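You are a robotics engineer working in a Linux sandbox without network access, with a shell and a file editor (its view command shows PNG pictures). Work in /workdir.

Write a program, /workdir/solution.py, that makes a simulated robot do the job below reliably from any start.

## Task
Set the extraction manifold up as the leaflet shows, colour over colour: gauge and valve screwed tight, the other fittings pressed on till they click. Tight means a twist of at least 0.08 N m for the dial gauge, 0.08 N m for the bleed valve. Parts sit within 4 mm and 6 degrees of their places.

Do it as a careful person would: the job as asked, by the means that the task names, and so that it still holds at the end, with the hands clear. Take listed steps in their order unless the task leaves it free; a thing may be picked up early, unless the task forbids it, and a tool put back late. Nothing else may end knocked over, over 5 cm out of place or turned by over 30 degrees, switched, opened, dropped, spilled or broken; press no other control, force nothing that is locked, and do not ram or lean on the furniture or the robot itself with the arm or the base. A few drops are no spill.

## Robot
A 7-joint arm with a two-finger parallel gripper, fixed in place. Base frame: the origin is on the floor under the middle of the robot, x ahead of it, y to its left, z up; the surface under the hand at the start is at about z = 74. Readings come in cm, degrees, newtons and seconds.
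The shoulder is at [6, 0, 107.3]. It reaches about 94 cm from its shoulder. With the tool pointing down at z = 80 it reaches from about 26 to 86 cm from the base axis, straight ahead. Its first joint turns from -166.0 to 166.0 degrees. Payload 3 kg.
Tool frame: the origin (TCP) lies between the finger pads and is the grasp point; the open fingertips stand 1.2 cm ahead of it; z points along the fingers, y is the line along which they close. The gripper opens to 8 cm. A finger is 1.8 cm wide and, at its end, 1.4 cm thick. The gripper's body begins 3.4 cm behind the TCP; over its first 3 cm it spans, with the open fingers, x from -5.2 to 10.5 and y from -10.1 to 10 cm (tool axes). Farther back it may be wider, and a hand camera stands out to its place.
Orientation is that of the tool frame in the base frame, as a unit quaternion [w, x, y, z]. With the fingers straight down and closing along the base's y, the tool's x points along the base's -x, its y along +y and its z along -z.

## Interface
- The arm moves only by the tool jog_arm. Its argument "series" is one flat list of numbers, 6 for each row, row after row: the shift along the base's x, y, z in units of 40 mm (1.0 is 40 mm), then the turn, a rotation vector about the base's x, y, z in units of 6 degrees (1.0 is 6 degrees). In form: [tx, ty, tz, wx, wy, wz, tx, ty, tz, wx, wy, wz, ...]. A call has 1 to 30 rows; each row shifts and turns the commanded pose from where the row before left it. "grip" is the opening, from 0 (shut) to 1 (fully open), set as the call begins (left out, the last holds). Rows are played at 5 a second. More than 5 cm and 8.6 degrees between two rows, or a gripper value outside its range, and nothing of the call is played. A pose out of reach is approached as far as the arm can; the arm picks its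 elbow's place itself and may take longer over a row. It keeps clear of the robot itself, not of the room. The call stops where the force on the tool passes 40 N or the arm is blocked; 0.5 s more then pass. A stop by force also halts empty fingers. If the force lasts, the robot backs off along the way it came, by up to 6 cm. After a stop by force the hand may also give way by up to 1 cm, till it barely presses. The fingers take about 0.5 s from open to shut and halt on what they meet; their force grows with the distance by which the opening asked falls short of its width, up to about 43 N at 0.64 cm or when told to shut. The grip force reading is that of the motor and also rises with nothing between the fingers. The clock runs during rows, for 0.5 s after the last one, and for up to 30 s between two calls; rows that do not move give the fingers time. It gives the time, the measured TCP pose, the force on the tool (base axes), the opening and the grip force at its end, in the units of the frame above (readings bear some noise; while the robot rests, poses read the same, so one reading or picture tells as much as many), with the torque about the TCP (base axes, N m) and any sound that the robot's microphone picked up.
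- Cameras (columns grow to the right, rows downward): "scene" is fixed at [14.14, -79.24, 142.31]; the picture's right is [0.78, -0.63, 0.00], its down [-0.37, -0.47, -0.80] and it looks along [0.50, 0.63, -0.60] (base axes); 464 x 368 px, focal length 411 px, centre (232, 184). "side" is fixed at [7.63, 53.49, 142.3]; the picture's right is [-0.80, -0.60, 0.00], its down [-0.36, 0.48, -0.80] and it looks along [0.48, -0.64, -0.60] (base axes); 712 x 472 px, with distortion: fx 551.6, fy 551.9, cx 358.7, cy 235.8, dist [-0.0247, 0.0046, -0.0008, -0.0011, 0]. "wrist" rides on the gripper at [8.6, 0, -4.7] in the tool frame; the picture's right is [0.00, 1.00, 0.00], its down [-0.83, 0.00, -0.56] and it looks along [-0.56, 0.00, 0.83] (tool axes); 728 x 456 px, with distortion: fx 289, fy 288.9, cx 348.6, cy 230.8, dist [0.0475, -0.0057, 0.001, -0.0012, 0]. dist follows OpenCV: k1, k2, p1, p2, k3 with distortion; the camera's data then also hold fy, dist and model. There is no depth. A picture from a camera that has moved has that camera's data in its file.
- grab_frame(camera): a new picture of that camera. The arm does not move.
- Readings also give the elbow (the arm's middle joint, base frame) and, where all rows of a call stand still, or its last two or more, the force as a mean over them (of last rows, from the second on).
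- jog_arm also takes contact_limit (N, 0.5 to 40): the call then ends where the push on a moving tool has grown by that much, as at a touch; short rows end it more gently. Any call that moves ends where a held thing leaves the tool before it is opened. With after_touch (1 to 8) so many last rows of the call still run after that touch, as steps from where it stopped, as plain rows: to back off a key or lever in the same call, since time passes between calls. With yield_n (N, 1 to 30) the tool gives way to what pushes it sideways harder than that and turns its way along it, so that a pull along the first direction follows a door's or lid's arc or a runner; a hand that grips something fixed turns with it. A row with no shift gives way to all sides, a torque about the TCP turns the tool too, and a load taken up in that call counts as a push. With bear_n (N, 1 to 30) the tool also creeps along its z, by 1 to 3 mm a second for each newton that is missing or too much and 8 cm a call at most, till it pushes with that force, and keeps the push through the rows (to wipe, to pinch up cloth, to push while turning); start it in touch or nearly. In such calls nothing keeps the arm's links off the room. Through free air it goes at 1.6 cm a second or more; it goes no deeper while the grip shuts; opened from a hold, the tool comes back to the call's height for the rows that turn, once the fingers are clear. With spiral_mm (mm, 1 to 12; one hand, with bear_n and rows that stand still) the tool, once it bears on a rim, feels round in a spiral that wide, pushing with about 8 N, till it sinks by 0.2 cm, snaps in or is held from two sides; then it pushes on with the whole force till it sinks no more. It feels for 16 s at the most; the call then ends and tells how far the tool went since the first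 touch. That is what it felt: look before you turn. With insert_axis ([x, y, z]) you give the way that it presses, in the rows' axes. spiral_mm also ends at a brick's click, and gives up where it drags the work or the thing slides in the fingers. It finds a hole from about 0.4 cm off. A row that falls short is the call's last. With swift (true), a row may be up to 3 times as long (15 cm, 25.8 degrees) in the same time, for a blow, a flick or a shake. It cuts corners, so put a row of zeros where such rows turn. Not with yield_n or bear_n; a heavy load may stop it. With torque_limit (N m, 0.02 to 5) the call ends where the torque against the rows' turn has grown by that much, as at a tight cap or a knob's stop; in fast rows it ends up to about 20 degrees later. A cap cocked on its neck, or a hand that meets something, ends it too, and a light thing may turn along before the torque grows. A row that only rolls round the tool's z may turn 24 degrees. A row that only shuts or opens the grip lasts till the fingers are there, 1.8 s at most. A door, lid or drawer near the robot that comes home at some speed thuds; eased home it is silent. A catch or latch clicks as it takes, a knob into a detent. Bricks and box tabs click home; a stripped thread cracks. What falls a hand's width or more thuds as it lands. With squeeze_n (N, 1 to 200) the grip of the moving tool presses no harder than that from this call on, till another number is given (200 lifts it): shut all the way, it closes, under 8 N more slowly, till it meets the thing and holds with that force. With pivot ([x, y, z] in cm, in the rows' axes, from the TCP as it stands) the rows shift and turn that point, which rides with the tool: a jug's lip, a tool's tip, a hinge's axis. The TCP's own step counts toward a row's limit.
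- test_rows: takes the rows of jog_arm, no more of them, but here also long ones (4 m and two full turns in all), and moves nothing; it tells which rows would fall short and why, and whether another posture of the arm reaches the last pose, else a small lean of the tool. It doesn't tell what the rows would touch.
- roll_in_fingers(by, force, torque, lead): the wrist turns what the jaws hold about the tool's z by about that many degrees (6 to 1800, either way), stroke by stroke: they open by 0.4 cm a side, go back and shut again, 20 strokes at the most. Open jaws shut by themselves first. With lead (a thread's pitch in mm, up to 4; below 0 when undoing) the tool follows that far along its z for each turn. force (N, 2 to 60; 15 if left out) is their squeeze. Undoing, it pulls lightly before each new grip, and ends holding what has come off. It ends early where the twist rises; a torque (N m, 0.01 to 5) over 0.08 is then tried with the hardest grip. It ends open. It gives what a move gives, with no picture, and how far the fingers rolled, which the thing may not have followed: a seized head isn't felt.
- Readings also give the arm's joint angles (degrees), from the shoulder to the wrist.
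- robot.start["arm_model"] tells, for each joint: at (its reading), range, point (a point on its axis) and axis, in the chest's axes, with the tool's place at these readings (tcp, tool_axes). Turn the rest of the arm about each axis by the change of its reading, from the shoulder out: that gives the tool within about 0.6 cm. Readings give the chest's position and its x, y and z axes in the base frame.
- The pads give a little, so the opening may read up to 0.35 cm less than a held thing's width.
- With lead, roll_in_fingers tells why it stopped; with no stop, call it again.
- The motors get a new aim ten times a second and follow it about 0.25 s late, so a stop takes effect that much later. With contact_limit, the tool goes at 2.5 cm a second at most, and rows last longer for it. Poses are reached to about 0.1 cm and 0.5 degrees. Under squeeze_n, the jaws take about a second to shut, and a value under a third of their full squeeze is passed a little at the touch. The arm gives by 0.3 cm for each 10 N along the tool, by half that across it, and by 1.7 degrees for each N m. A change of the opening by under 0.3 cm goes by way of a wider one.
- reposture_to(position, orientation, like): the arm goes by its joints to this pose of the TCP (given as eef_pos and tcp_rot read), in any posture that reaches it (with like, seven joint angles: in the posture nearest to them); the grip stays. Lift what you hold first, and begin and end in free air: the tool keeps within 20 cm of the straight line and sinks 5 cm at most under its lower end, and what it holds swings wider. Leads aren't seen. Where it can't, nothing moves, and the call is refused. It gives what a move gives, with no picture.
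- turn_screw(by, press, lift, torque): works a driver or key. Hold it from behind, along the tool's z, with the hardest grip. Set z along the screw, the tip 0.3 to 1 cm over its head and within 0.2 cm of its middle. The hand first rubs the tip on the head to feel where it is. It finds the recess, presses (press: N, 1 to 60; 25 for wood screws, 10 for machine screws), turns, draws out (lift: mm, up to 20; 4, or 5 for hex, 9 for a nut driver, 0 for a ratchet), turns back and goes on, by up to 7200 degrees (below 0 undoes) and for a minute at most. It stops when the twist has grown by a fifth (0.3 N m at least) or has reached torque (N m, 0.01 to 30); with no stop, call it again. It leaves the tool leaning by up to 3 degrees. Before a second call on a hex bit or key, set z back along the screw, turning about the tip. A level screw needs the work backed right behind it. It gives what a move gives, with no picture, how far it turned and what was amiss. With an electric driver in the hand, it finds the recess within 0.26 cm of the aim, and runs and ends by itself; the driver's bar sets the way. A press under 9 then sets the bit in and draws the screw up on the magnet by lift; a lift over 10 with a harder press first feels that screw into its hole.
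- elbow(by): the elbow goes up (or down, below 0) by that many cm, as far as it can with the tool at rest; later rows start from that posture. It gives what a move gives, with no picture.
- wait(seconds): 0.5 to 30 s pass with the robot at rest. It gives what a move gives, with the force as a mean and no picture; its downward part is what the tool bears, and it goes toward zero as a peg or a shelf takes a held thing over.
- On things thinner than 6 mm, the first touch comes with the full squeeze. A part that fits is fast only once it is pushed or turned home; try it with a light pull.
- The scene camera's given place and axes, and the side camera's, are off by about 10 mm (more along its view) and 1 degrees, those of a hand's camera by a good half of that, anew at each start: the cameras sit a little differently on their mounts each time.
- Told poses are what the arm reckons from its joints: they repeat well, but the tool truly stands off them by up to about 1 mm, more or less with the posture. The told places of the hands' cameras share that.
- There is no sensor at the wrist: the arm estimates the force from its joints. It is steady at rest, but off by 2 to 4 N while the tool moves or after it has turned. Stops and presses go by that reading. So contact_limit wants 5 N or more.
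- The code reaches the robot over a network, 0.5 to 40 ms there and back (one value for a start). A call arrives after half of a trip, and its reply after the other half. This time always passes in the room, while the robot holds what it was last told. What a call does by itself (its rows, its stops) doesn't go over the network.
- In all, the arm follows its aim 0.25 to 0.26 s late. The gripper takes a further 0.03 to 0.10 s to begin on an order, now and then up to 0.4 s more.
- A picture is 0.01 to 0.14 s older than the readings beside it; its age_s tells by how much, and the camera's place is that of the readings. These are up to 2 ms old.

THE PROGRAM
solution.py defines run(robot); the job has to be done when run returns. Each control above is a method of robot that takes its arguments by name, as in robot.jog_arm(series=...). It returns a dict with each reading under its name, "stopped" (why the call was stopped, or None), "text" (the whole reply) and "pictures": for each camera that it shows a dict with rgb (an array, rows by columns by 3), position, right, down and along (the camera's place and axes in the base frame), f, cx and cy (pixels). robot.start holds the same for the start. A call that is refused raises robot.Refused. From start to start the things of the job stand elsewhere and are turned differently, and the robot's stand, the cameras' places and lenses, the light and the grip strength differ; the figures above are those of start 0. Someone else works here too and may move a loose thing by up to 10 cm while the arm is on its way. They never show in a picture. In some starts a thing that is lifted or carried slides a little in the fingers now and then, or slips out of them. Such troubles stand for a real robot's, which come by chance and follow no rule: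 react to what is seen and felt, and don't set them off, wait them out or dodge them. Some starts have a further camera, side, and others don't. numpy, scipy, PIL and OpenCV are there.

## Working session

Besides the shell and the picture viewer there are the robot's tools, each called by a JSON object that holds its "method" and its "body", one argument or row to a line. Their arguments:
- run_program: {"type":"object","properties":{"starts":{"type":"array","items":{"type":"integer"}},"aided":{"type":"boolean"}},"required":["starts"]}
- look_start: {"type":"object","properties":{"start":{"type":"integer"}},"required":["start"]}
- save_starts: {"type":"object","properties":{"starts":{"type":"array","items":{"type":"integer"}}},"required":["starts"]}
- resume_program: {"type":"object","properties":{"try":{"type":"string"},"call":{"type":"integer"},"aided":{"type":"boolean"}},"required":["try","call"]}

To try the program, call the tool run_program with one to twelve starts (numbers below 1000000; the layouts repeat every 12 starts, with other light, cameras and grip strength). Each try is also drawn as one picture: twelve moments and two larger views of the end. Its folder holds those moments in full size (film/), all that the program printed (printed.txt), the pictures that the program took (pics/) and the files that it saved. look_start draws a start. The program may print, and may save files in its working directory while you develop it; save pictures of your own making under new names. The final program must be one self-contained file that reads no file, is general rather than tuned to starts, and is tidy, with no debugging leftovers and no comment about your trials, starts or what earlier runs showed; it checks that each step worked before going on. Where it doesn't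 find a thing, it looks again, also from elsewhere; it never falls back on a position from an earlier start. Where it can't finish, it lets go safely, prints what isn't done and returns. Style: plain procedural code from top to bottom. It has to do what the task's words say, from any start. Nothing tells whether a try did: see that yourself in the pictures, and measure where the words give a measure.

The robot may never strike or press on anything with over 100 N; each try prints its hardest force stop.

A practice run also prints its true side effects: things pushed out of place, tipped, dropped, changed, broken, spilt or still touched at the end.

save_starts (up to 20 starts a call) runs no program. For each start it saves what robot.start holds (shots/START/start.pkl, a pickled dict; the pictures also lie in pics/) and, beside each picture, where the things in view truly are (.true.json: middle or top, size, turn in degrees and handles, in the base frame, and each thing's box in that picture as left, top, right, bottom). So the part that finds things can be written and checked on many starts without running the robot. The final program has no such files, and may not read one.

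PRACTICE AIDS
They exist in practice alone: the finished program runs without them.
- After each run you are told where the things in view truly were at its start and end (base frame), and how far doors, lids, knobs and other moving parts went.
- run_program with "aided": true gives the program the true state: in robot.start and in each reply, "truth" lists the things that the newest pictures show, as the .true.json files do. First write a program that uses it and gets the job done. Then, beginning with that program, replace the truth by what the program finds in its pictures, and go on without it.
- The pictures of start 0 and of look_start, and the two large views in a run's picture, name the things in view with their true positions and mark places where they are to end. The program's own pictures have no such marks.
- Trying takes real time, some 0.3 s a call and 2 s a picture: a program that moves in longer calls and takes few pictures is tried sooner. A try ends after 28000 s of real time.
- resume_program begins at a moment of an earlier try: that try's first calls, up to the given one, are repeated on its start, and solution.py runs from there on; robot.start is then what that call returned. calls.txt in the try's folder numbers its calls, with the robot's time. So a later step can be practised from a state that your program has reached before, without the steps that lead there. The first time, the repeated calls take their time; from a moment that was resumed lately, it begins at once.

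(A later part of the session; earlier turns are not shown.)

```bash
cd /workdir && cat src/a_head.py src/b_models.py src/c_geom.py src/d_fit.py
```

```text
"""Sets up the extraction manifold as its leaflet shows.

Lengths are in cm and angles in degrees. Every thing is described by a few boxes and
upright cylinders, whose outlines are fitted to the pictures of the wrist camera.
"""
from itertools import chain, product
from types import SimpleNamespace as Record

import cv2
import numpy as np
from scipy.linalg import block_diag
from scipy.ndimage import distance_transform_edt
from scipy.optimize import linear_sum_assignment
from scipy.spatial.transform import Rotation

# ---------------------------------------------------------------- what the things look like

PAINT = dict(table=(92, 97, 100), white=(185, 185, 176), red=(160, 36, 32), yellow=(160, 130, 22),
             green=(32, 110, 55), blue=(40, 82, 165), brass=(125, 90, 18), grey=(105, 110, 116),
             black=(36, 36, 37), shade=(60, 62, 58), steel=(112, 114, 118), tray=(106, 111, 116),
             label=(170, 145, 25), colour=(100, 100, 70), vague=(0, 0, 0), glass=(0, 0, 0))
PAINTS = list(PAINT)  # glass hides nothing; edges that border on something vague are not used
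RGB = np.array(list(PAINT.values()), float)
COLOURS = ("red", "yellow", "green", "blue")


def box(x, y, z0, z1, length, width, paint, fit=1):
    """An upright box. With fit=0 it hides things and is in the way, but its edges are not looked for."""
    return [0, x, y, z0, z1, length / 2, width / 2, PAINTS.index(paint), fit]


def rod(x, y, z0, z1, diameter, paint, fit=1):
    return [1, x, y, z0, z1, diameter / 2, diameter / 2, PAINTS.index(paint), fit]


def spot(x, y, z, diameter, paint, fit=1):
    return rod(x, y, z, z + 0.01, diameter, paint, fit)


def frame(z0, z1, length, width, bar, paint, fit=1):
    return ([box(0, j * (width - bar) / 2, z0, z1, length, bar, paint, fit) for j in (-1, 1)]
            + [box(i * (length - bar) / 2, 0, z0, z1, bar, width - 2 * bar, paint, fit) for i in (-1, 1)])


# A thing's x runs along its length, to the right as the leaflet shows it; y points to its back.
ROW_Y = -2.0
ROW_X = dict(zip(COLOURS, (-4.8, -1.6, 1.6, 4.8)))
CORNERS = ((-1, -1), (1, -1), (1, 1), (-1, 1))

TANK = frame(0, 11.4, 21.0, 10.5, 0.85, "glass", 0) + [box(5.5, -5.26, 1.8, 3.0, 6.95, 0.02, "label")]
TANK += [spot(8.8 * i, 3.6 * j, 0.04, 1.44, "black") for i, j in CORNERS]

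RACK = [box(0, 0, 0, 0.3, 18.7, 8.2, "white"), box(0, -0.08, 4.2, 4.65, 16.0, 7.0, "white"),
        box(0, -2, 0.4, 1.1, 13.0, 2.8, "white", 0), box(0, 1.35, 4.65, 9.75, 4.4, 0.9, "white", 0)]
RACK += [rod(7.3 * i, 2.8 * j, 0.4, 4.2, 0.8, "white", 0) for i, j in CORNERS]
RACK += [spot(x, -0.38, 4.68, 0.95, c) for c, x in ROW_X.items()]
RACK += [spot(x, ROW_Y, 4.65, 1.75, "shade") for x in ROW_X.values()]

GASKET = frame(0.6, 1.05, 21.8, 11.3, 1.3, "black") + frame(0, 0.6, 21.8, 11.3, 0.3, "black")
LYING_GASKET = GASKET[:4] + frame(0, 0.6, 21.8, 11.3, 0.3, "black", 0) + frame(0, 0.01, 22.3, 11.8, 1.75, "vague", 0)

LID = [box(0, 0, 2.65, 3.77, 21.38, 10.88, "white"), box(-1.1, 1.0, 3.8, 6.0, 3.2, 1.0, "white", 0)]
LID += [rod(8.9 * i, 3.65 * j, 0, 2.6, 0.9, "white", 0) for i, j in CORNERS]
LID += [spot(x, -4.2, 3.81, 0.95, c) for c, x in ROW_X.items()]
LID += [rod(x, ROW_Y, 3.8, 4.6, 1.41, c) for c, x in ROW_X.items()]
LID += [rod(x, ROW_Y, 3.8, 4.6, 1.41, "grey") for x in (-8.0, 8.0)]
LID += [rod(-7.2, 2.8, 3.8, 4.6, 1.85, "brass"), rod(3.4, 2.8, 3.8, 4.6, 1.65, "brass"),
        rod(8.4, 2.8, 3.8, 4.6, 1.55, "brass")]

TRAY = [box(0, 0, 0, 2.0, 21.6, 10.0, "tray"), box(0, 0, 0, 0.01, 22.1, 10.5, "vague", 0)]
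TRAY += [spot(x, -2.7, 2.0, 0.5, "black") for x in (-8.8, -4.4, 0, 4.4, 8.8)]
TRAY += [spot(x, 2.7, 2.0, width, "black") for x, width in ((-7.8, 1.0), (0, 0.8), (4.4, 0.7), (8.8, 0.5))]
STAND = [box(0, 0, 0, 3.1, 18.05, 9.05, "tray"), box(0, 0, 0, 0.01, 18.55, 9.55, "vague", 0)]
STAND += [spot(x, y, 3.1, 1.75, "black") for x in (-6.6, -2.2, 2.2, 6.6) for y in (-2.4, 2.4)]
LEAFLET = [box(0, 0.1, 0, 30.0, 42.0, 0.2, "white")]
LEAFLET_LEAN = 28

# The small parts have their origin at their lower tip.
GAUGE = [rod(0, 0, 0, 1.8, 1.0, "brass", 0), rod(0, 0, 1.77, 3.75, 4.07, "black"), spot(0, 0, 3.8, 3.7, "white")]
VALVE = [rod(0, 0, 0, 0.8, 0.7, "brass", 0), rod(0, 0, 0.8, 2.1, 1.25, "brass"), rod(0, 0, 2.1, 3.3, 2.4, "brass")]
NIPPLE = [rod(0, 0, 0, 0.7, 0.55, "brass"), rod(0, 0, 0.7, 2.1, 1.4, "steel"), rod(0, 0, 2.1, 4.3, 0.8, "steel")]
STOPPER = [rod(0, 0, 0, 0.7, 0.4, "black"), rod(0, 0, 0.7, 2.3, 1.22, "black")]


def stopcock(colour):
    plug = [box(0, -0.22, 1.98 - h, 1.98 + h, width, 1.88, colour, 0) for width, h in ((0.82, 0.22), (0.5, 0.4))]
    return [rod(0, 0, 0, 0.7, 0.4, "steel", 0), rod(0, 0, 0.7, 2.98, 1.15, "steel", 0),
            rod(0, 0, 2.98, 3.79, 1.18, colour), box(0, -1.36, 1.02, 2.95, 0.4, 0.56, colour)] + plug


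def tube(colour):
    return [rod(0, 0, 6.32, 7.92, 1.6, colour), spot(0, 0, 7.92, 1.6, "shade", 0),
            rod(0, 0, 0, 8.6, 1.6, "glass", 0), spot(0, 0, 4.4, 2.2, "vague", 0)]


def cartridge(colour):
    return [rod(0, 0, 0, 0.8, 0.4, "white"), rod(0, 0, 0.8, 4.57, 1.5, "white"), rod(0, 0, 4.57, 6.14, 1.5, colour),
            rod(0, 0, 6.14, 6.8, 1.5, "white"), rod(0, 0, 6.8, 7.0, 2.1, "white")]


# ---------------------------------------------------------------- poses and cameras

DOWN = np.diag([-1.0, 1.0, -1.0])


def turn(axis, degrees):
    return Rotation.from_euler(axis, degrees, degrees=True).as_matrix()


def pose(p=(0, 0, 0), rot=np.eye(3)):
    m = np.eye(4)
    m[:3, :3], m[:3, 3] = rot, p
    return m


def flat_pose(x, y, z, yaw=0.0):
    return pose((x, y, z), turn("z", yaw))


def raised(m, height):
    return pose((0, 0, height)) @ m


def spun(m, degrees):
    return m @ flat_pose(0, 0, 0, degrees)


def step_pose(six):
    return pose(six[:3], Rotation.from_rotvec(six[3:], degrees=True).as_matrix())


def difference(a, b):
    """Shift and turn that lead from pose a to pose b, in a's axes."""
    m = inverse(a) @ b
    return np.r_[m[:3, 3], Rotation.from_matrix(m[:3, :3]).as_rotvec(degrees=True)]


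def close(a, b, distance, angle):
    change = difference(a, b)
    return np.linalg.norm(change[:3]) < distance and np.linalg.norm(change[3:]) < angle


def inverse(m):
    return pose(-m[:3, :3].T @ m[:3, 3], m[:3, :3].T)


def apply(m, points):
    return np.asarray(points, float) @ m[:3, :3].T + m[:3, 3]


def yaw_of(m):
    return np.degrees(np.arctan2(m[1, 0], m[0, 0]))


def tilt_of(m):
    return np.degrees(np.arccos(np.clip(m[2, 2], -1, 1)))


def wrap(degrees):
    return (degrees + 180) % 360 - 180


def project(view, points):
    """Pixels of points that are given in the camera's axes."""
    depth = np.maximum(points[..., 2], 0.5)
    x, y = np.clip(points[..., 0] / depth, -1.8, 1.8), np.clip(points[..., 1] / depth, -1.8, 1.8)
    k1, k2, p1, p2, k3 = view.dist
    r2 = x * x + y * y
    scale = 1 + r2 * (k1 + r2 * (k2 + r2 * k3))
    u = x * scale + 2 * p1 * x * y + p2 * (r2 + 2 * x * x)
    v = y * scale + 2 * p2 * x * y + p1 * (r2 + 2 * y * y)
    return np.stack([u * view.focal[0] + view.centre[0], v * view.focal[1] + view.centre[1]], -1)


def sample(image, pixels):
    pixels = pixels.astype(np.float32)
    return cv2.remap(image, pixels[..., 0], pixels[..., 1], cv2.INTER_LINEAR, borderMode=cv2.BORDER_CONSTANT)


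# mount: the wrist camera's place in the tool's frame, as the robot tells it; correction: what that is off by.
MOUNT = pose((8.58, 0.02, -4.68), turn("y", -34.25) @ turn("z", 90))
rig = Record(mount=MOUNT, correction=np.eye(4), gain=None)


def make_view(picture, tool, opening):
    """A picture with its camera's data, toned so that the bench always has the same grey."""
    axes = Rotation.from_matrix(np.c_[picture["right"], picture["down"], picture["along"]]).as_matrix()
    image = cv2.GaussianBlur(picture["rgb"].astype(np.float32), (0, 0), 0.7)
    if rig.gain is None:
        rig.gain = (RGB[0] / np.median(image[:len(image) * 2 // 3], (0, 1))).astype(np.float32)
    told = pose(picture["position"], axes)
    return Record(image=image * rig.gain, told=told, mount=inverse(tool) @ told, offset=np.eye(4), opening=opening,
                  focal=(picture["f"], picture.get("fy", picture["f"])), centre=(picture["cx"], picture["cy"]),
                  dist=np.array(picture.get("dist", np.zeros(5)), float))


def camera_of(view):
    return view.told @ rig.correction @ view.offset


def tool_of(view):
    return view.told @ inverse(rig.mount)


def pixels_of(view, points):
    return project(view, apply(inverse(camera_of(view)), points))


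def rays_of(view, pixels):
    lens = np.array([[view.focal[0], 0, view.centre[0]], [0, view.focal[1], view.centre[1]], [0, 0, 1]])
    flat = cv2.undistortPoints(np.reshape(pixels, (-1, 1, 2)).astype(float), lens, view.dist)[:, 0]
    rays = np.c_[flat, np.ones(len(flat))] @ camera_of(view)[:3, :3].T
    return rays / np.linalg.norm(rays, axis=1, keepdims=True)


# ---------------------------------------------------------------- fitting outlines to pictures

def make_thing(name, solids, where=None, slack=None):
    """slack: how far the pose may differ from where it is expected (three shifts, three turns).
    base: the thing that it rests on or in, if it is not loose. near: the spot above which it left the fingers.
    astray: whether a part is neither where it was laid out nor fast in its place."""
    solids = np.array(solids, float)
    return Record(name=name, solids=solids, pose=where, slack=slack, base=None, near=None, astray=False,
                  lean=np.eye(4), big=solids[:, 5].max() > 5)


def slack_about(m, slack):
    """Slack that is given in another frame, as rows of motions of a thing whose pose in that frame is m."""
    motions = np.diag(np.array(slack, float))
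    shifts = motions[:, :3] + np.cross(np.radians(motions[:, 3:]), m[:3, 3])
    return np.c_[shifts @ m[:3, :3], motions[:, 3:] @ m[:3, :3]]


def corners_of(thing):
    """The eight corners of the box round each solid, in the base frame."""
    return apply(thing.pose, [[(x + i * hx, y + j * hy, z) for i, j in CORNERS for z in (z0, z1)]
                              for _, x, y, z0, z1, hx, hy, _, _ in thing.solids])


def fingers_in(view):
    half = view.opening / 2
    solids = []
    for side in (-1, 1):
        solids += [box(0, side * (half + 0.7), -1.2, 1.35, 2.1, 1.6, "vague", 0),
                   box(0, side * (half + 1.3), -2.4, -0.4, 2.3, 2.3, "vague", 0),
                   box(0, side * (half + 1.7), -4.5, -2.4, 2.5, 2.6, "vague", 0)]
    return make_thing("fingers", solids, tool_of(view))


def cast(things, eye, rays):
    """For each ray the distance, the paint and the upward facing of the first solid that it meets."""
    best = np.full(len(rays), np.inf)
    paint, top = np.zeros(len(rays), int), np.ones(len(rays), bool)
    for thing in things:
        s = thing.solids[thing.solids[:, 7] != PAINTS.index("glass")]
        o = apply(inverse(thing.pose), eye)
        d = rays @ thing.pose[:3, :3] + 1e-12
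        dx, dy, dz = d[:, :1], d[:, 1:2], d[:, 2:]
        ox, oy = o[0] - s[:, 1], o[1] - s[:, 2]
        z0, z1 = (s[:, 3] - o[2]) / dz, (s[:, 4] - o[2]) / dz
        x0, x1, y0, y1 = (-s[:, 5] - ox) / dx, (s[:, 5] - ox) / dx, (-s[:, 6] - oy) / dy, (s[:, 6] - oy) / dy
        a, b = dx * dx + dy * dy, dx * ox + dy * oy
        square = b * b - a * (ox * ox + oy * oy - s[:, 5] ** 2)
        root = np.sqrt(np.maximum(square, 0))
        is_rod = s[:, 0] == 1
        enter = np.where(is_rod, (-b - root) / a, np.maximum(np.minimum(x0, x1), np.minimum(y0, y1)))
        leave = np.where(is_rod, (-b + root) / a, np.minimum(np.maximum(x0, x1), np.maximum(y0, y1)))
        near = np.maximum(enter, np.minimum(z0, z1))
        near[(near >= np.minimum(leave, np.maximum(z0, z1))) | (near < 0)] = np.inf
        first = near.argmin(1)
        rows = np.arange(len(rays))
        closer = near[rows, first] < best
        best[closer] = near[rows, first][closer]
        paint[closer] = s[first, 7][closer]
        top[closer] = (near[rows, first] > enter[rows, first])[closer]
    return best, paint, top


def outline(solids, eye, spacing):
    """Points and directions along the edges of the solids, with each point's solid."""
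    points, directions, owners = [], [], []

    def line(a, b, owner):
        n = int(np.clip(np.linalg.norm(b - a) / spacing, 0, 30))
        points.append(a + np.outer((np.arange(n) + 0.5) / max(n, 1), b - a))
        directions.append(np.tile((b - a) / np.linalg.norm(b - a), (n, 1)))
        owners.append(np.full(n, owner))

    for i, (is_rod, x, y, z0, z1, hx, hy, _, fit) in enumerate(solids):
        if not fit:
            continue
        levels = (z0, z1) if z1 - z0 > 0.05 else (z1,)
        if is_rod:
            n = int(np.clip(2 * np.pi * hx / spacing, 12, 48))
            c, s = np.cos(np.arange(n) * 2 * np.pi / n), np.sin(np.arange(n) * 2 * np.pi / n)
            for z in levels:
                points.append(np.c_[x + hx * c, y + hx * s, np.full(n, z)])
                directions.append(np.c_[-s, c, np.zeros(n)])
                owners.append(np.full(n, i))
            away = np.hypot(eye[0] - x, eye[1] - y)
            angles = np.arctan2(eye[1] - y, eye[0] - x) + np.array([-1, 1]) * np.arccos(min(1, hx / (away + 1e-9)))
            uprights = np.c_[x + hx * np.cos(angles), y + hx * np.sin(angles)]
        else:
            uprights = np.array(CORNERS) * (hx, hy) + (x, y)
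            for z in levels:
                for k in range(4):
                    line(np.r_[uprights[k - 1], z], np.r_[uprights[k], z], i)
        for corner in uprights:
            line(np.r_[corner, z0], np.r_[corner, z1], i)
    return np.vstack(points), np.vstack(directions), np.concatenate(owners)


def visible_edges(view, thing, scene):
    """The points of the thing's outline that the view shows, and the change of colour across each
    (zero for steel against grey, which may be the lighter or the darker)."""
    camera = camera_of(view)
    to_camera = inverse(camera) @ thing.pose
    eye = inverse(to_camera)[:3, 3]
    points, directions, owners = outline(thing.solids, eye, 4 * np.linalg.norm(eye) / view.focal[0])
    seen = apply(to_camera, points)
    pixels = project(view, seen)
    size = np.array(view.image.shape[1::-1])
    keep = (seen[:, 2] > 3) & (pixels > 6).all(1) & (pixels < size - 7).all(1)
    points, directions, owners, seen = points[keep], directions[keep], owners[keep], seen[keep]
    distance = np.linalg.norm(seen, axis=1)
    rays = seen / distance[:, None]
    along = directions @ to_camera[:3, :3].T
    across = np.cross(rays, along)
    across /= np.linalg.norm(across, axis=1, keepdims=True) + 1e-9
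    probes = np.vstack([rays + across * k / view.focal[0] for k in (-2.2, -0.3, 0.3, 2.2)])
    others = [other for other in scene if other is not thing and other.pose is not None]
    depth, paint, top = (a.reshape(4, -1) for a in cast(
        [thing, fingers_in(view)] + others, camera[:3, 3], probes @ camera[:3, :3].T))
    colour = RGB[paint] * np.where(top, 1.0, 0.8)[..., None]
    change = colour[2] - colour[1]
    shiny = (paint[1:3] == PAINTS.index("steel")).any(0) & (np.linalg.norm(change, axis=1) < 60)
    keep = (abs(np.minimum(depth[1], depth[2]) - distance) < 0.4) & (shiny | (np.linalg.norm(change, axis=1) > 12))
    change[shiny] = 0
    keep &= (paint[0] == paint[1]) & (paint[2] == paint[3]) & (paint != PAINTS.index("vague")).all(0)
    keep &= (paint[1] != paint[2]) | (paint[1] == PAINTS.index("tray"))
    pixels = project(view, seen)
    tangent = project(view, seen + 0.01 * along) - pixels
    normal = np.c_[-tangent[:, 1], tangent[:, 0]] / (np.linalg.norm(tangent, axis=1, keepdims=True) + 1e-12)
    normal *= np.sign(((project(view, seen + 0.01 * across) - pixels) * normal).sum(1, keepdims=True))
    return Record(view=view, thing=thing, points=points[keep], normal=normal[keep], change=change[keep],
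                  owners=owners[keep], found=pixels[keep])


def search_edges(edges, reach):
    """Looks across each edge point, up to reach pixels either way, for its change of colour."""
    view, normal = edges.view, edges.normal
    pixels = edges.found
    steps = np.arange(-reach - 1.5, reach + 1.6, 0.5)
    line = pixels[:, None] + steps[None, :, None] * normal[:, None]
    tangent = np.c_[normal[:, 1], -normal[:, 0]][:, None]
    profile = sum(sample(view.image, line + k * tangent) for k in (-1, 0, 1)) / 3
    slope = profile[:, 4:] - profile[:, :-4]
    contrast = np.linalg.norm(edges.change, axis=1)
    steepness = np.linalg.norm(slope, axis=2) + 1e-6
    match = np.maximum((slope * edges.change[:, None]).sum(2) / (contrast[:, None] + 1e-6), 0) ** 2 / steepness
    match, contrast = np.where(contrast[:, None] > 0, match, steepness), np.where(contrast > 0, contrast, 20)
    offsets = steps[2:-2]
    peak = (match[:, 1:-1] >= match[:, :-2]) & (match[:, 1:-1] > match[:, 2:])
    merit = np.minimum(match[:, 1:-1], contrast[:, None]) * peak * np.exp(-0.5 * (offsets[1:-1] / reach) ** 2)
    k, rows = merit.argmax(1) + 1, np.arange(len(pixels))
    before, at, after = match[rows, k - 1], match[rows, k], match[rows, k + 1]
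    shift = offsets[k] + 0.25 * np.clip((before - after) / (before - 2 * at + after - 1e-9), -1, 1)
    edges.found = pixels + shift[:, None] * normal
    edges.trust = (merit.max(1) > 0) * (at > 3 + 0.1 * contrast) * np.clip(at / 25, 0.2, 1)


def edge_errors(edges):
    """Pixels by which each edge point is off, and their change with the thing's and the camera's pose."""
    view = edges.view
    to_camera = inverse(camera_of(view)) @ edges.thing.pose
    seen = apply(to_camera, edges.points)
    error = ((project(view, seen) - edges.found) * edges.normal).sum(1)
    push = np.c_[edges.normal, -(edges.normal * seen[:, :2]).sum(1) / seen[:, 2]] * view.focal[0] / seen[:, 2:]
    own = push @ to_camera[:3, :3]
    return (error, np.c_[own, np.radians(np.cross(edges.points, own))],
            -np.c_[push, np.radians(np.cross(seen, push))])


def fit(things, views, scene=(), reaches=(8, 5, 3, 2), calibrate=False):
    """Moves the things till their outlines lie on the pictures; with calibrate, the camera's mount too."""
    scene = list(things) + [other for other in scene if all(other is not thing for thing in things)]
    expected = [thing.pose for thing in things]
    slack = [thing.slack for thing in things]
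    if calibrate:
        slack += [(2, 2, 2, 2, 2, 2)] + [(0.03, 0.03, 0.03, 0.05, 0.05, 0.05)] * len(views)
    motions = block_diag(*[np.diag(s) if np.ndim(s) == 1 else s for s in slack])
    prior = np.linalg.inv(motions.T @ motions)
    for reach in reaches:
        groups = [(i, j, visible_edges(view, thing, scene))
                  for i, thing in enumerate(things) for j, view in enumerate(views)]
        groups = [group for group in groups if len(group[2].points) > 3]
        for _, _, edges in groups:
            search_edges(edges, reach)
        for _ in range(4):
            state = [difference(a, thing.pose) for a, thing in zip(expected, things)]
            if calibrate:
                state += [difference(np.eye(4), m) for m in [rig.correction] + [view.offset for view in views]]
            normal, pull = prior.copy(), -prior @ np.ravel(state)
            for i, j, edges in groups:
                error, by_thing, by_camera = edge_errors(edges)
                blocks = [i, len(things), len(things) + 1 + j] if calibrate else [i]
                columns = np.ravel([range(6 * b, 6 * b + 6) for b in blocks])
                slopes = np.hstack([by_thing, by_camera, by_camera][:len(blocks)])
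                weight = edges.trust / (1 + (error / (0.3 * reach)) ** 2) ** 2
                normal[np.ix_(columns, columns)] += slopes.T @ (slopes * weight[:, None])
                pull[columns] -= slopes.T @ (weight * error)
            steps = [step_pose(six) for six in np.linalg.solve(normal, pull).reshape(-1, 6)]
            for thing, step in zip(things, steps):
                thing.pose = thing.pose @ step
            if calibrate:
                rig.correction = rig.correction @ steps[len(things)]
                for view, step in zip(views, steps[len(things) + 1:]):
                    view.offset = view.offset @ step
    return [edges for _, _, edges in groups]


def support_of(edges):
    """The share of the edge points that were found in place, in the direction where it is smallest."""
    error, slopes, _ = edge_errors(edges)
    telling = slopes[:, :3] ** 2
    good = (abs(error) < 1.2) & (edges.trust > 0)
    spare = 0.05 * telling.sum() + 3 * telling.max()
    return min((telling[good].sum(0) + spare * good.mean()) / (telling.sum(0) + spare)) * min(1, good.sum() / 15)
```

```bash
cd /workdir && cat src/e_search.py src/f_arm.py src/g_look.py
```

```text
# ---------------------------------------------------------------- searching a picture for a thing

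CELL = 0.4


def ramp(values, low, high):
    return np.clip((values - low) / (high - low), 0, 1)


def likeness(view, paint):
    """For each pixel of the view, how much it looks like the paint (0 to 1)."""
    if paint == "colour":
        return np.max([likeness(view, colour) for colour in COLOURS], 0)
    if paint == "steel":
        slopes = [cv2.Sobel(view.image.mean(2), cv2.CV_32F, *order) / 8 for order in ((1, 0), (0, 1))]
        return ramp(cv2.GaussianBlur(np.minimum(np.hypot(*slopes), 6), (0, 0), 2.5), 0.8, 3)
    tone = np.log((view.image + 10) / (RGB[0] + 10)).astype(np.float32)
    light = tone.mean(2)
    hue = tone - light[..., None]
    strength = np.linalg.norm(hue, axis=2)
    if paint == "white":
        return ramp(light, 0.1, 0.45) * ramp(strength, 0.35, 0.2)
    if paint in ("black", "shade"):
        return ramp(light, 0.1, -0.6) * ramp(strength, 0.35, 0.2)
    wanted = np.log((np.array(PAINT[paint]) + 10) / (RGB[0] + 10))
    wanted = (wanted - wanted.mean()).astype(np.float32)
    wanted /= np.linalg.norm(wanted)
    return ramp(strength, 0.1, 0.45) * ramp(hue @ wanted / (strength + 1e-6), 0.75, 0.92)


def spread(points, count):
    """So many of the points, as far from one another as may be."""
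    chosen, distance = [], np.full(len(points), np.inf)
    for _ in range(count):
        chosen.append(points[distance.argmax()])
        distance = np.minimum(distance, np.linalg.norm(points - chosen[-1], axis=1))
    return np.array(chosen)


def marks_of(things):
    """For each telling paint of the things: points that have it, and points close by that have not."""
    eye = np.array([0.0, -25.0, 45.0])
    across, up = np.meshgrid(np.arange(-0.55, 0.55, 0.004), np.arange(0.3, 1.15, 0.004))
    rays = np.stack([across, up, -np.ones_like(up)], -1).reshape(-1, 3)
    rays /= np.linalg.norm(rays, axis=1, keepdims=True)
    depth, paints, _ = cast(things, eye, rays)
    marks, telling = [], sorted(set(PAINTS[k] for k in paints) - {"table", "tray", "grey", "steel", "vague"})
    for paint in telling:
        has = paints == PAINTS.index(paint)
        within = distance_transform_edt(has.reshape(up.shape)).ravel()
        gap, nearest = distance_transform_edt(~has.reshape(up.shape), return_indices=True)
        points = eye + rays * depth.reshape(up.shape)[tuple(nearest)].reshape(-1, 1)
        groups = points[(within >= min(2, within.max())) & (within < 5)], points[abs(gap.ravel() - 3.5) < 1]
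        marks.append([paint] + [spread(group, max(16, 80 // len(telling))) for group in groups])
    return marks


def uncovered(view, things, paints=set(PAINTS) - {"glass"}):
    """1 for the pixels that no solid of the things with one of these paints covers, else 0."""
    mask = np.ones(view.image.shape[:2], np.float32)
    for thing in things:
        for solid, corners in zip(thing.solids, corners_of(thing)):
            if PAINTS[int(solid[7])] in paints:
                cv2.fillConvexPoly(mask, cv2.convexHull(np.round(pixels_of(view, corners)).astype(np.int32)), 0)
    return mask


def search(view, marks, level, area, yaws, mask, most=3):
    """The flat poses at this level that suit the marks best, each with its score (1 at the most)."""
    rim = int(max(np.hypot(*outer[:, :2].T).max() for _, _, outer in marks) / CELL) + 4
    xs, ys = (np.arange(low - rim * CELL, high + rim * CELL, CELL) for low, high in zip(*area))
    ground = np.stack(np.meshgrid(xs, ys, [0.0], indexing="ij"), -1)[:, :, 0]
    layers, pixels, terms = {}, {}, []
    for paint, inner, outer in marks:
        looks = likeness(view, paint) * mask
        for points, sign in ((inner, 1), (outer, -1)):
            for point in points:
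                z = round(2 * point[2]) / 2
                if z not in pixels:
                    pixels[z] = pixels_of(view, ground + (0, 0, level + z))
                if (paint, z) not in layers:
                    layers[paint, z] = cv2.GaussianBlur(sample(looks, pixels[z]), (0, 0), 0.6)
                terms.append((point, layers[paint, z], np.float32(sign / len(points) / len(marks))))
    nx, ny = len(xs) - 2 * rim, len(ys) - 2 * rim
    best, best_yaw = np.full((nx, ny), -1.0), np.zeros((nx, ny))
    for yaw in yaws:
        shifts = np.round(apply(flat_pose(0, 0, 0, yaw), [term[0] for term in terms]) / CELL).astype(int) + rim
        score = sum(weight * layer[i:i + nx, j:j + ny] for (i, j, _), (_, layer, weight) in zip(shifts, terms))
        best_yaw[score > best] = yaw
        best = np.maximum(best, score)
    found = []
    for _ in range(most):
        i, j = np.unravel_index(best.argmax(), best.shape)
        found.append((best[i, j], flat_pose(xs[rim + i], ys[rim + j], level, best_yaw[i, j])))
        best[max(i - 4, 0):i + 5, max(j - 4, 0):j + 5] = -1
    return found


# ---------------------------------------------------------------- moving the arm

SHOULDER = np.array([6.0, 0.0, 107.3])
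REST = [[0.0] * 6]
arm = Record(robot=None, pose=None, aim=None, opening=8.0, told="",
             held=None, hold=None, width=0.0, firm=True, source=None)
world = Record(things=[], level=74.0)


class Trouble(Exception):
    """A step did not go as it should."""


def note(reply):
    w, x, y, z = reply["tcp_rot"]
    arm.pose = pose(reply["eef_pos"], Rotation.from_quat([x, y, z, w]).as_matrix())
    arm.opening = reply["grip_width"]
    arm.told += reply.get("text", "")
    if arm.held:
        arm.held.pose = arm.pose @ arm.hold
    return reply


def rows_between(a, b, pace):
    shift = b[:3, 3] - a[:3, 3]
    twist = Rotation.from_matrix(b[:3, :3] @ a[:3, :3].T).as_rotvec(degrees=True)
    n = int(max(1, np.ceil(np.linalg.norm(shift) / pace), np.ceil(np.linalg.norm(twist) / 7)))
    return [[*shift / 4 / n, *twist / 6 / n]] * n


def move(*targets, pace=4.0, **options):
    """Moves the tool through the poses, pace cm a row. Tells whether a contact limit ended the move."""
    rows = sum((rows_between(a, b, pace) + REST for a, b in zip((arm.aim,) + targets, targets)), [])
    stopped = None
    while rows and not stopped:
        stopped = note(arm.robot.jog_arm(series=np.ravel(rows[:30]).tolist(), **options))["stopped"]
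        rows = rows[30:]
    lag = difference(targets[-1], arm.pose)
    if stopped or np.linalg.norm(lag[:3]) > 1:
        arm.aim = arm.pose
    else:
        arm.aim = targets[-1] @ step_pose(lag * (0 if "contact_limit" in options else 0.3))
    if arm.held and arm.opening < 0.5:  # the search for it begins below the hand and where it came from
        part, arm.held = arm.held, None
        part.near, (part.base, part.pose) = np.r_[part.pose[:2, 3], world.level], arm.source
        raise Trouble(f"the {part.name} slipped out of the fingers")
    if stopped and "contact_limit" not in options:
        raise Trouble(f"the arm was {stopped}")
    return bool(stopped)


def set_fingers(opening, squeeze=200):
    note(arm.robot.jog_arm(series=REST[0] * 2, grip=opening / 8, squeeze_n=squeeze))


def hand_pose(point, yaw=0, lean=0):
    """A tool pose in a thing's frame. At yaw 0 the camera is at the thing's front and the fingers close
    along its length; lean lowers the camera's side."""
    return pose(point, turn("z", 90 + yaw) @ turn("y", -lean) @ DOWN)


def heading(tool):
    """The hand's turn about the vertical; 0 with its camera toward the robot."""
    turned = np.arctan2(-tool[0, 1], tool[1, 1]) - np.arctan2(tool[1, 3], tool[0, 3])
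    return wrap(np.degrees(turned) - 45) + 45


def wrist_of(tool):
    """The point where the axes of the wrist meet."""
    inward = np.cross((-tool[1, 3], tool[0, 3], 0), tool[:3, 2])
    return tool[:3, 3] - 20.7 * tool[:3, 2] + 8.8 * inward / np.linalg.norm(inward)


def overreach(tool):
    """By how much the wrist would be too far from the shoulder."""
    return np.linalg.norm(wrist_of(tool) - SHOULDER) - 70.8


def within_reach(tool):
    """The pose, drawn toward the robot as far as need be."""
    while overreach(tool) > 0 and np.hypot(*tool[:2, 3]) > 40:
        tool = pose(np.r_[-0.5 * tool[:2, 3] / np.hypot(*tool[:2, 3]), 0]) @ tool
    return tool


def block(x, y, z, step):
    axes = [np.linspace(low, high, int(np.ceil((high - low) / step)) + 1) for low, high in (x, y, z)]
    return np.stack(np.meshgrid(*axes), -1).reshape(-1, 3)


HAND = np.vstack([block((-5.2, 3.4), (-10.1, 10.1), (-11, -3.4), 1.1), block((3.4, 10.6), (-3, 3), (-11, -3.4), 1.1),
                  block((-7, 7), (-7, 7), (-27, -11), 3.5)])


def finger_points(opening):
    half = opening / 2
    finger = np.vstack([block((-0.9, 0.9), (half, half + 1.4), (0, 1.2), 0.45),
                        block((-1, 1), (half, half + 1.7), (-1, -0.4), 0.5),
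                        block((-1.1, 1.1), (half + 0.3, half + 2.6), (-3.4, -1.6), 0.6)])
    return np.vstack([finger, finger * (1, -1, 1)])


def gap(points, things):
    """The smallest distance from the points to one of the things."""
    least = 30
    for thing in things:
        p, s = apply(inverse(thing.pose), points)[:, None], thing.solids
        size = np.max(np.hypot(abs(s[:, 1]) + s[:, 5], abs(s[:, 2]) + s[:, 6]) + s[:, 4])
        p = p[np.linalg.norm(p[:, 0], axis=1) < size + least]
        if len(p):
            dx, dy = abs(p[..., 0] - s[:, 1]), abs(p[..., 1] - s[:, 2])
            side = np.where(s[:, 0] == 1, np.hypot(dx, dy) - s[:, 5], np.maximum(dx - s[:, 5], dy - s[:, 6]))
            least = min(least, np.maximum(side, np.maximum(s[:, 3] - p[..., 2], p[..., 2] - s[:, 4])).min())
    return least


def others(*left_out):
    return [thing for thing in world.things if thing.pose is not None and all(thing is not x for x in left_out)]


def clearance(points, part):
    """The smallest distance from the points to the bench or to anything on it but the part."""
    return min(points[:, 2].min() - world.level, gap(points, others(part)))


def room_at(tool, opening, part):
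    """How much room there is to spare with the tool at this pose: below 0 it is too tight or too far."""
    if not -130 < heading(tool) < 215:
        return -20
    reach = -max(overreach(tool), overreach(raised(tool, 9)))
    if reach < -0.5:
        return 3 * reach
    return min(3 * reach, clearance(apply(tool, HAND), part) - 0.8, clearance(wrist_of(tool)[None], part) - 8,
               clearance(apply(tool, finger_points(opening)), part))


def aloft(tool):
    """The pose at the height where the hand and what it holds pass over everything on the bench."""
    points = np.vstack([HAND, finger_points(8)])
    if arm.held:
        points = np.vstack([points, *corners_of(make_thing("load", arm.held.solids, arm.hold))])
    tops = [corners_of(thing)[..., 2].max() for thing in others(arm.held) if thing.name != "leaflet"]
    top = max(tops + [world.level + 11.5])
    return raised(tool, top + 2.5 - apply(tool, points)[:, 2].min())


def approach(target, **options):
    if move(target, pace=2.5, contact_limit=15, **options):
        raise Trouble("the hand met something on its way")


def travel(target, **options):
    """Goes to the target over the top of everything."""
    height = max(aloft(arm.aim)[2, 3], aloft(target)[2, 3])
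    start, end = (within_reach(raised(m, max(0, height - m[2, 3]))) for m in (arm.aim, target))
    if np.linalg.norm(start[:2, 3] - end[:2, 3]) < 1 and np.linalg.norm(difference(arm.aim, target)[3:]) < 8:
        approach(target, **options)
        return
    swing = heading(end) - heading(start)
    halfway = pose((start[:3, 3] + end[:3, 3]) / 2, turn("z", swing / 2) @ start[:3, :3])
    move(*[start] * int(start[2, 3] > arm.aim[2, 3] + 0.1), *[halfway] * int(abs(swing) > 130), end, **options)
    if np.linalg.norm(end[:3, 3] - target[:3, 3]) > 0.05:
        approach(target)


# ---------------------------------------------------------------- finding things

ON_BENCH = (1, 1, 0.1, 0.15, 0.15, 4)
IN_SLOT = (0.3, 0.3, 0.05, 2, 2, 3)
BORNE_OUT, FAINT = 0.45, 0.2
OUTLOOKS = [pose((x, y, z), DOWN) for x, y, z in
            ((46, -24, 105), (62, -24, 105), (60, 12, 105), (40, 6, 104), (34, -34, 104), (48, -6, 112))]


def look():
    picture = arm.robot.grab_frame(camera="wrist")["pictures"]["wrist"]
    view = make_view(picture, arm.pose, arm.opening)
    if arm.held:
        arm.held.pose = tool_of(view) @ arm.hold
    return view


def look_from(tool, **options):
    travel(within_reach(tool), **options)
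    return look()


def look_down_from(tool, **options):
    return look_from(raised(tool, max(0, aloft(tool)[2, 3] - tool[2, 3])), **options)


def riders(thing):
    """Everything that rests on or in the thing, directly or not."""
    direct = [other for other in world.things if other.base is thing]
    return direct + [rider for other in direct for rider in riders(other)]


def base_of(thing):
    return base_of(thing.base) if thing.base else thing


def put(thing, where):
    """Gives the thing a new pose; what rests on it goes along."""
    shift = where if thing.pose is None else where @ inverse(thing.pose)
    for rider in riders(thing):
        rider.pose = where @ rider.slot if rider.pose is None else shift @ rider.pose
    thing.pose = where


def contents(thing):
    """The parts that stand in a tray or stand: they say more about its place than its own grey edges."""
    return riders(thing) if thing.name in ("tray", "stand") else []


def solids_of(thing):
    if thing.name == "gasket" and thing.base is None and thing is not arm.held:
        return np.array(LYING_GASKET)  # its lower edges are lost in its shadow
    if thing.astray and not thing.big:
        return bare(thing, None).solids
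    rows = [thing.solids]
    for part in contents(thing):
        rows.append(part.solids + np.r_[0, part.slot[:3, 3], part.slot[2, 3], 0, 0, 0, 0])
        if part.name.endswith("cartridge"):  # it leans in its hole
            rows[-1][:, 8] = 0
    return np.vstack(rows)


def colour_share(part, view, where):
    """How much the picture shows the part's colour, if the part were at this pose."""
    _, x, y, z0, z1, radius, _, paint, _ = next(s for s in part.solids if PAINTS[int(s[7])] in COLOURS)
    points = block((x - radius / 2, x + radius / 2), (y - radius / 2, y + radius / 2), (z0, z1), 0.3)
    return sample(likeness(view, PAINTS[int(paint)]), pixels_of(view, apply(where, points))[None]).mean()


def sort_by_colour(thing, view, where):
    """Reads from the picture which colour stands in which slot of a tray or stand at this pose."""
    for kind in ("stopcock", "tube", "cartridge"):
        parts = [part for part in contents(thing) if part.name.endswith(kind)]
        slots = [part.slot for part in parts]
        shares = [colour_share(part, view, where @ slot) for part in parts for slot in slots]
        shares = np.reshape(shares, (len(parts), len(parts))) + 0.1 * np.eye(len(parts))
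        for i, j in zip(*linear_sum_assignment(-shares)):
            if i != j:
                parts[i].slot, parts[i].pose = slots[j], None if thing.pose is None else thing.pose @ slots[j]


def fitted(thing, view, where, slack=None, reaches=(10, 6, 4, 3, 2)):
    """The thing's pose near where, as the picture shows it, and how well the picture bears that out."""
    trial = make_thing(thing.name, solids_of(thing), where, thing.slack if slack is None else slack)
    groups = fit([trial], [view], others(thing, *contents(thing)), reaches)
    return trial.pose, support_of(groups[0]) if groups else 0


def seen(thing, view, slack=None, least=BORNE_OUT):
    """Tells whether the picture shows the thing about where it is expected, and refines its pose."""
    where, support = fitted(thing, view, thing.pose, slack)
    if support > BORNE_OUT:
        put(thing, where)
    return support > least


def candidates(thing, view):
    """The places in the picture where the thing may stand, facing the robot more or less, the likeliest first."""
    camera = camera_of(view)
    ahead = camera[:2, 3] + 22 * camera[:2, 2] / max(np.linalg.norm(camera[:2, 2]), 0.3)
    area = np.maximum(ahead - 36, (24, -60)), np.minimum(ahead + 36, (100, 45))
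    level = world.level if thing.base is None else thing.pose[2, 3]
    mask = uncovered(view, [fingers_in(view)] + others(base_of(thing), *riders(base_of(thing))))
    solids = solids_of(thing).copy()
    if contents(thing):
        solids[np.isin(solids[:, 7], [PAINTS.index(c) for c in COLOURS]), 7] = PAINTS.index("colour")
    marks = marks_of([make_thing(thing.name, solids, thing.lean)])
    found = search(view, marks, level, area, range(-165, -14, 3), mask)
    found = [where @ thing.lean for score, where in found if score > 0.2]
    return [where for where in found if sample(mask, pixels_of(view, apply(where, solids[:, 1:4]))[None]).mean() > 0.75]


def spotted(thing, view):
    """Searches the whole picture for the thing. What it rests on is taken to have moved with it."""
    fits, places = [], candidates(thing, view)
    if contents(thing):  # the rows look much the same when shifted by one slot
        places += [where @ pose((shift, 0, 0)) for where in places[:1] for shift in (-4.4, 4.4)]
    for where in places:
        sort_by_colour(thing, view, where)
        fits.append(fitted(thing, view, where))
    if not contents(thing):  # edges alone may take a shadow for a side
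        fits = [result for result in fits if result[1] > BORNE_OUT + 0.1][:1]
    where, support = max(fits, key=lambda result: result[1], default=(None, 0))
    if support > BORNE_OUT + 0.1:
        base = base_of(thing)
        sort_by_colour(thing, view, where)
        put(base, where if base is thing else where @ inverse(thing.pose) @ base.pose)
    return support > BORNE_OUT + 0.1


def views_round(point):
    """Pictures of the bench from one place after another, beginning near the point."""
    for outlook in sorted(OUTLOOKS, key=lambda m: np.linalg.norm(m[:2, 3] + (12, 0) - point[:2])):
        yield look_down_from(outlook)


def search_bench(thing):
    for view in views_round(OUTLOOKS[0][:2, 3] + (12, 0) if thing.pose is None else thing.pose[:3, 3]):
        if spotted(thing, view):
            return view
    raise Trouble(f"the {thing.name} is nowhere to be seen")


def stays(thing, view):
    """Finds a big thing anew, from elsewhere if need be. Tells whether it is still where it was."""
    before = thing.pose
    if not (seen(thing, view) or spotted(thing, view)):
        search_bench(thing)
    return close(before, thing.pose, 0.8, 4)


def aimed_at(point, yaw, lean, distance):
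    """The tool pose, in a thing's frame, from which the camera looks at this point."""
    camera = hand_pose((0, 0, 0), yaw, lean) @ MOUNT
    return hand_pose(np.subtract(point, camera[:3, 3] + distance * camera[:3, 2]), yaw, lean)


def calibrated(lid):
    """Finds where the camera really sits on the hand, from pictures of the lid taken from several sides."""
    rig.correction, lid.slack = np.eye(4), (2, 2, 2, 2, 2, 4)
    views = [search_bench(lid)]
    start = lid.pose = flat_pose(*lid.pose[:2, 3], world.level, yaw_of(lid.pose))
    lid.slack = (2, 2, 0.5, 0.3, 0.3, 4)
    fit([lid], views, reaches=(16, 10, 6, 3), calibrate=True)
    for yaw, lean, distance in ((0, 0, 26), (-55, 12, 23), (0, 22, 25), (55, -5, 21), (100, -20, 21), (90, 15, 23)):
        view = look_from(start @ aimed_at((0, -1, 3.8), yaw, lean, distance))
        where, support = fitted(lid, view, lid.pose, (1, 1, 1, 1, 1, 2), (16, 10, 6, 3, 2))
        if support < BORNE_OUT:
            return False
        view.offset = inverse(camera_of(view)) @ lid.pose @ inverse(where) @ camera_of(view)
        views.append(view)
        fit([lid], views, reaches=(3, 2), calibrate=True)
    if any(np.linalg.norm(view.offset[:3, 3]) > 0.15 for view in views):
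        return False
    rig.mount = MOUNT @ step_pose(np.mean([difference(MOUNT, view.mount) for view in views], 0))
    lid.slack, world.level = ON_BENCH, lid.pose[2, 3]
    return True


def survey(lid):
    """Calibrates the camera and finds everything that stands on the bench."""
    if not any(calibrated(lid) for _ in range(3)):
        raise Trouble("the camera could not be calibrated")
    for outlook in OUTLOOKS[1:4] + OUTLOOKS:
        missing = [thing for thing in world.things if thing.pose is None and thing.base is None]
        if not missing:
            return
        view = look_from(outlook)
        for thing in missing:
            spotted(thing, view)
    missing = [thing.name for thing in world.things if thing.pose is None and thing.base is None]
    if missing:
        raise Trouble(f"not found: {', '.join(missing)}")
```

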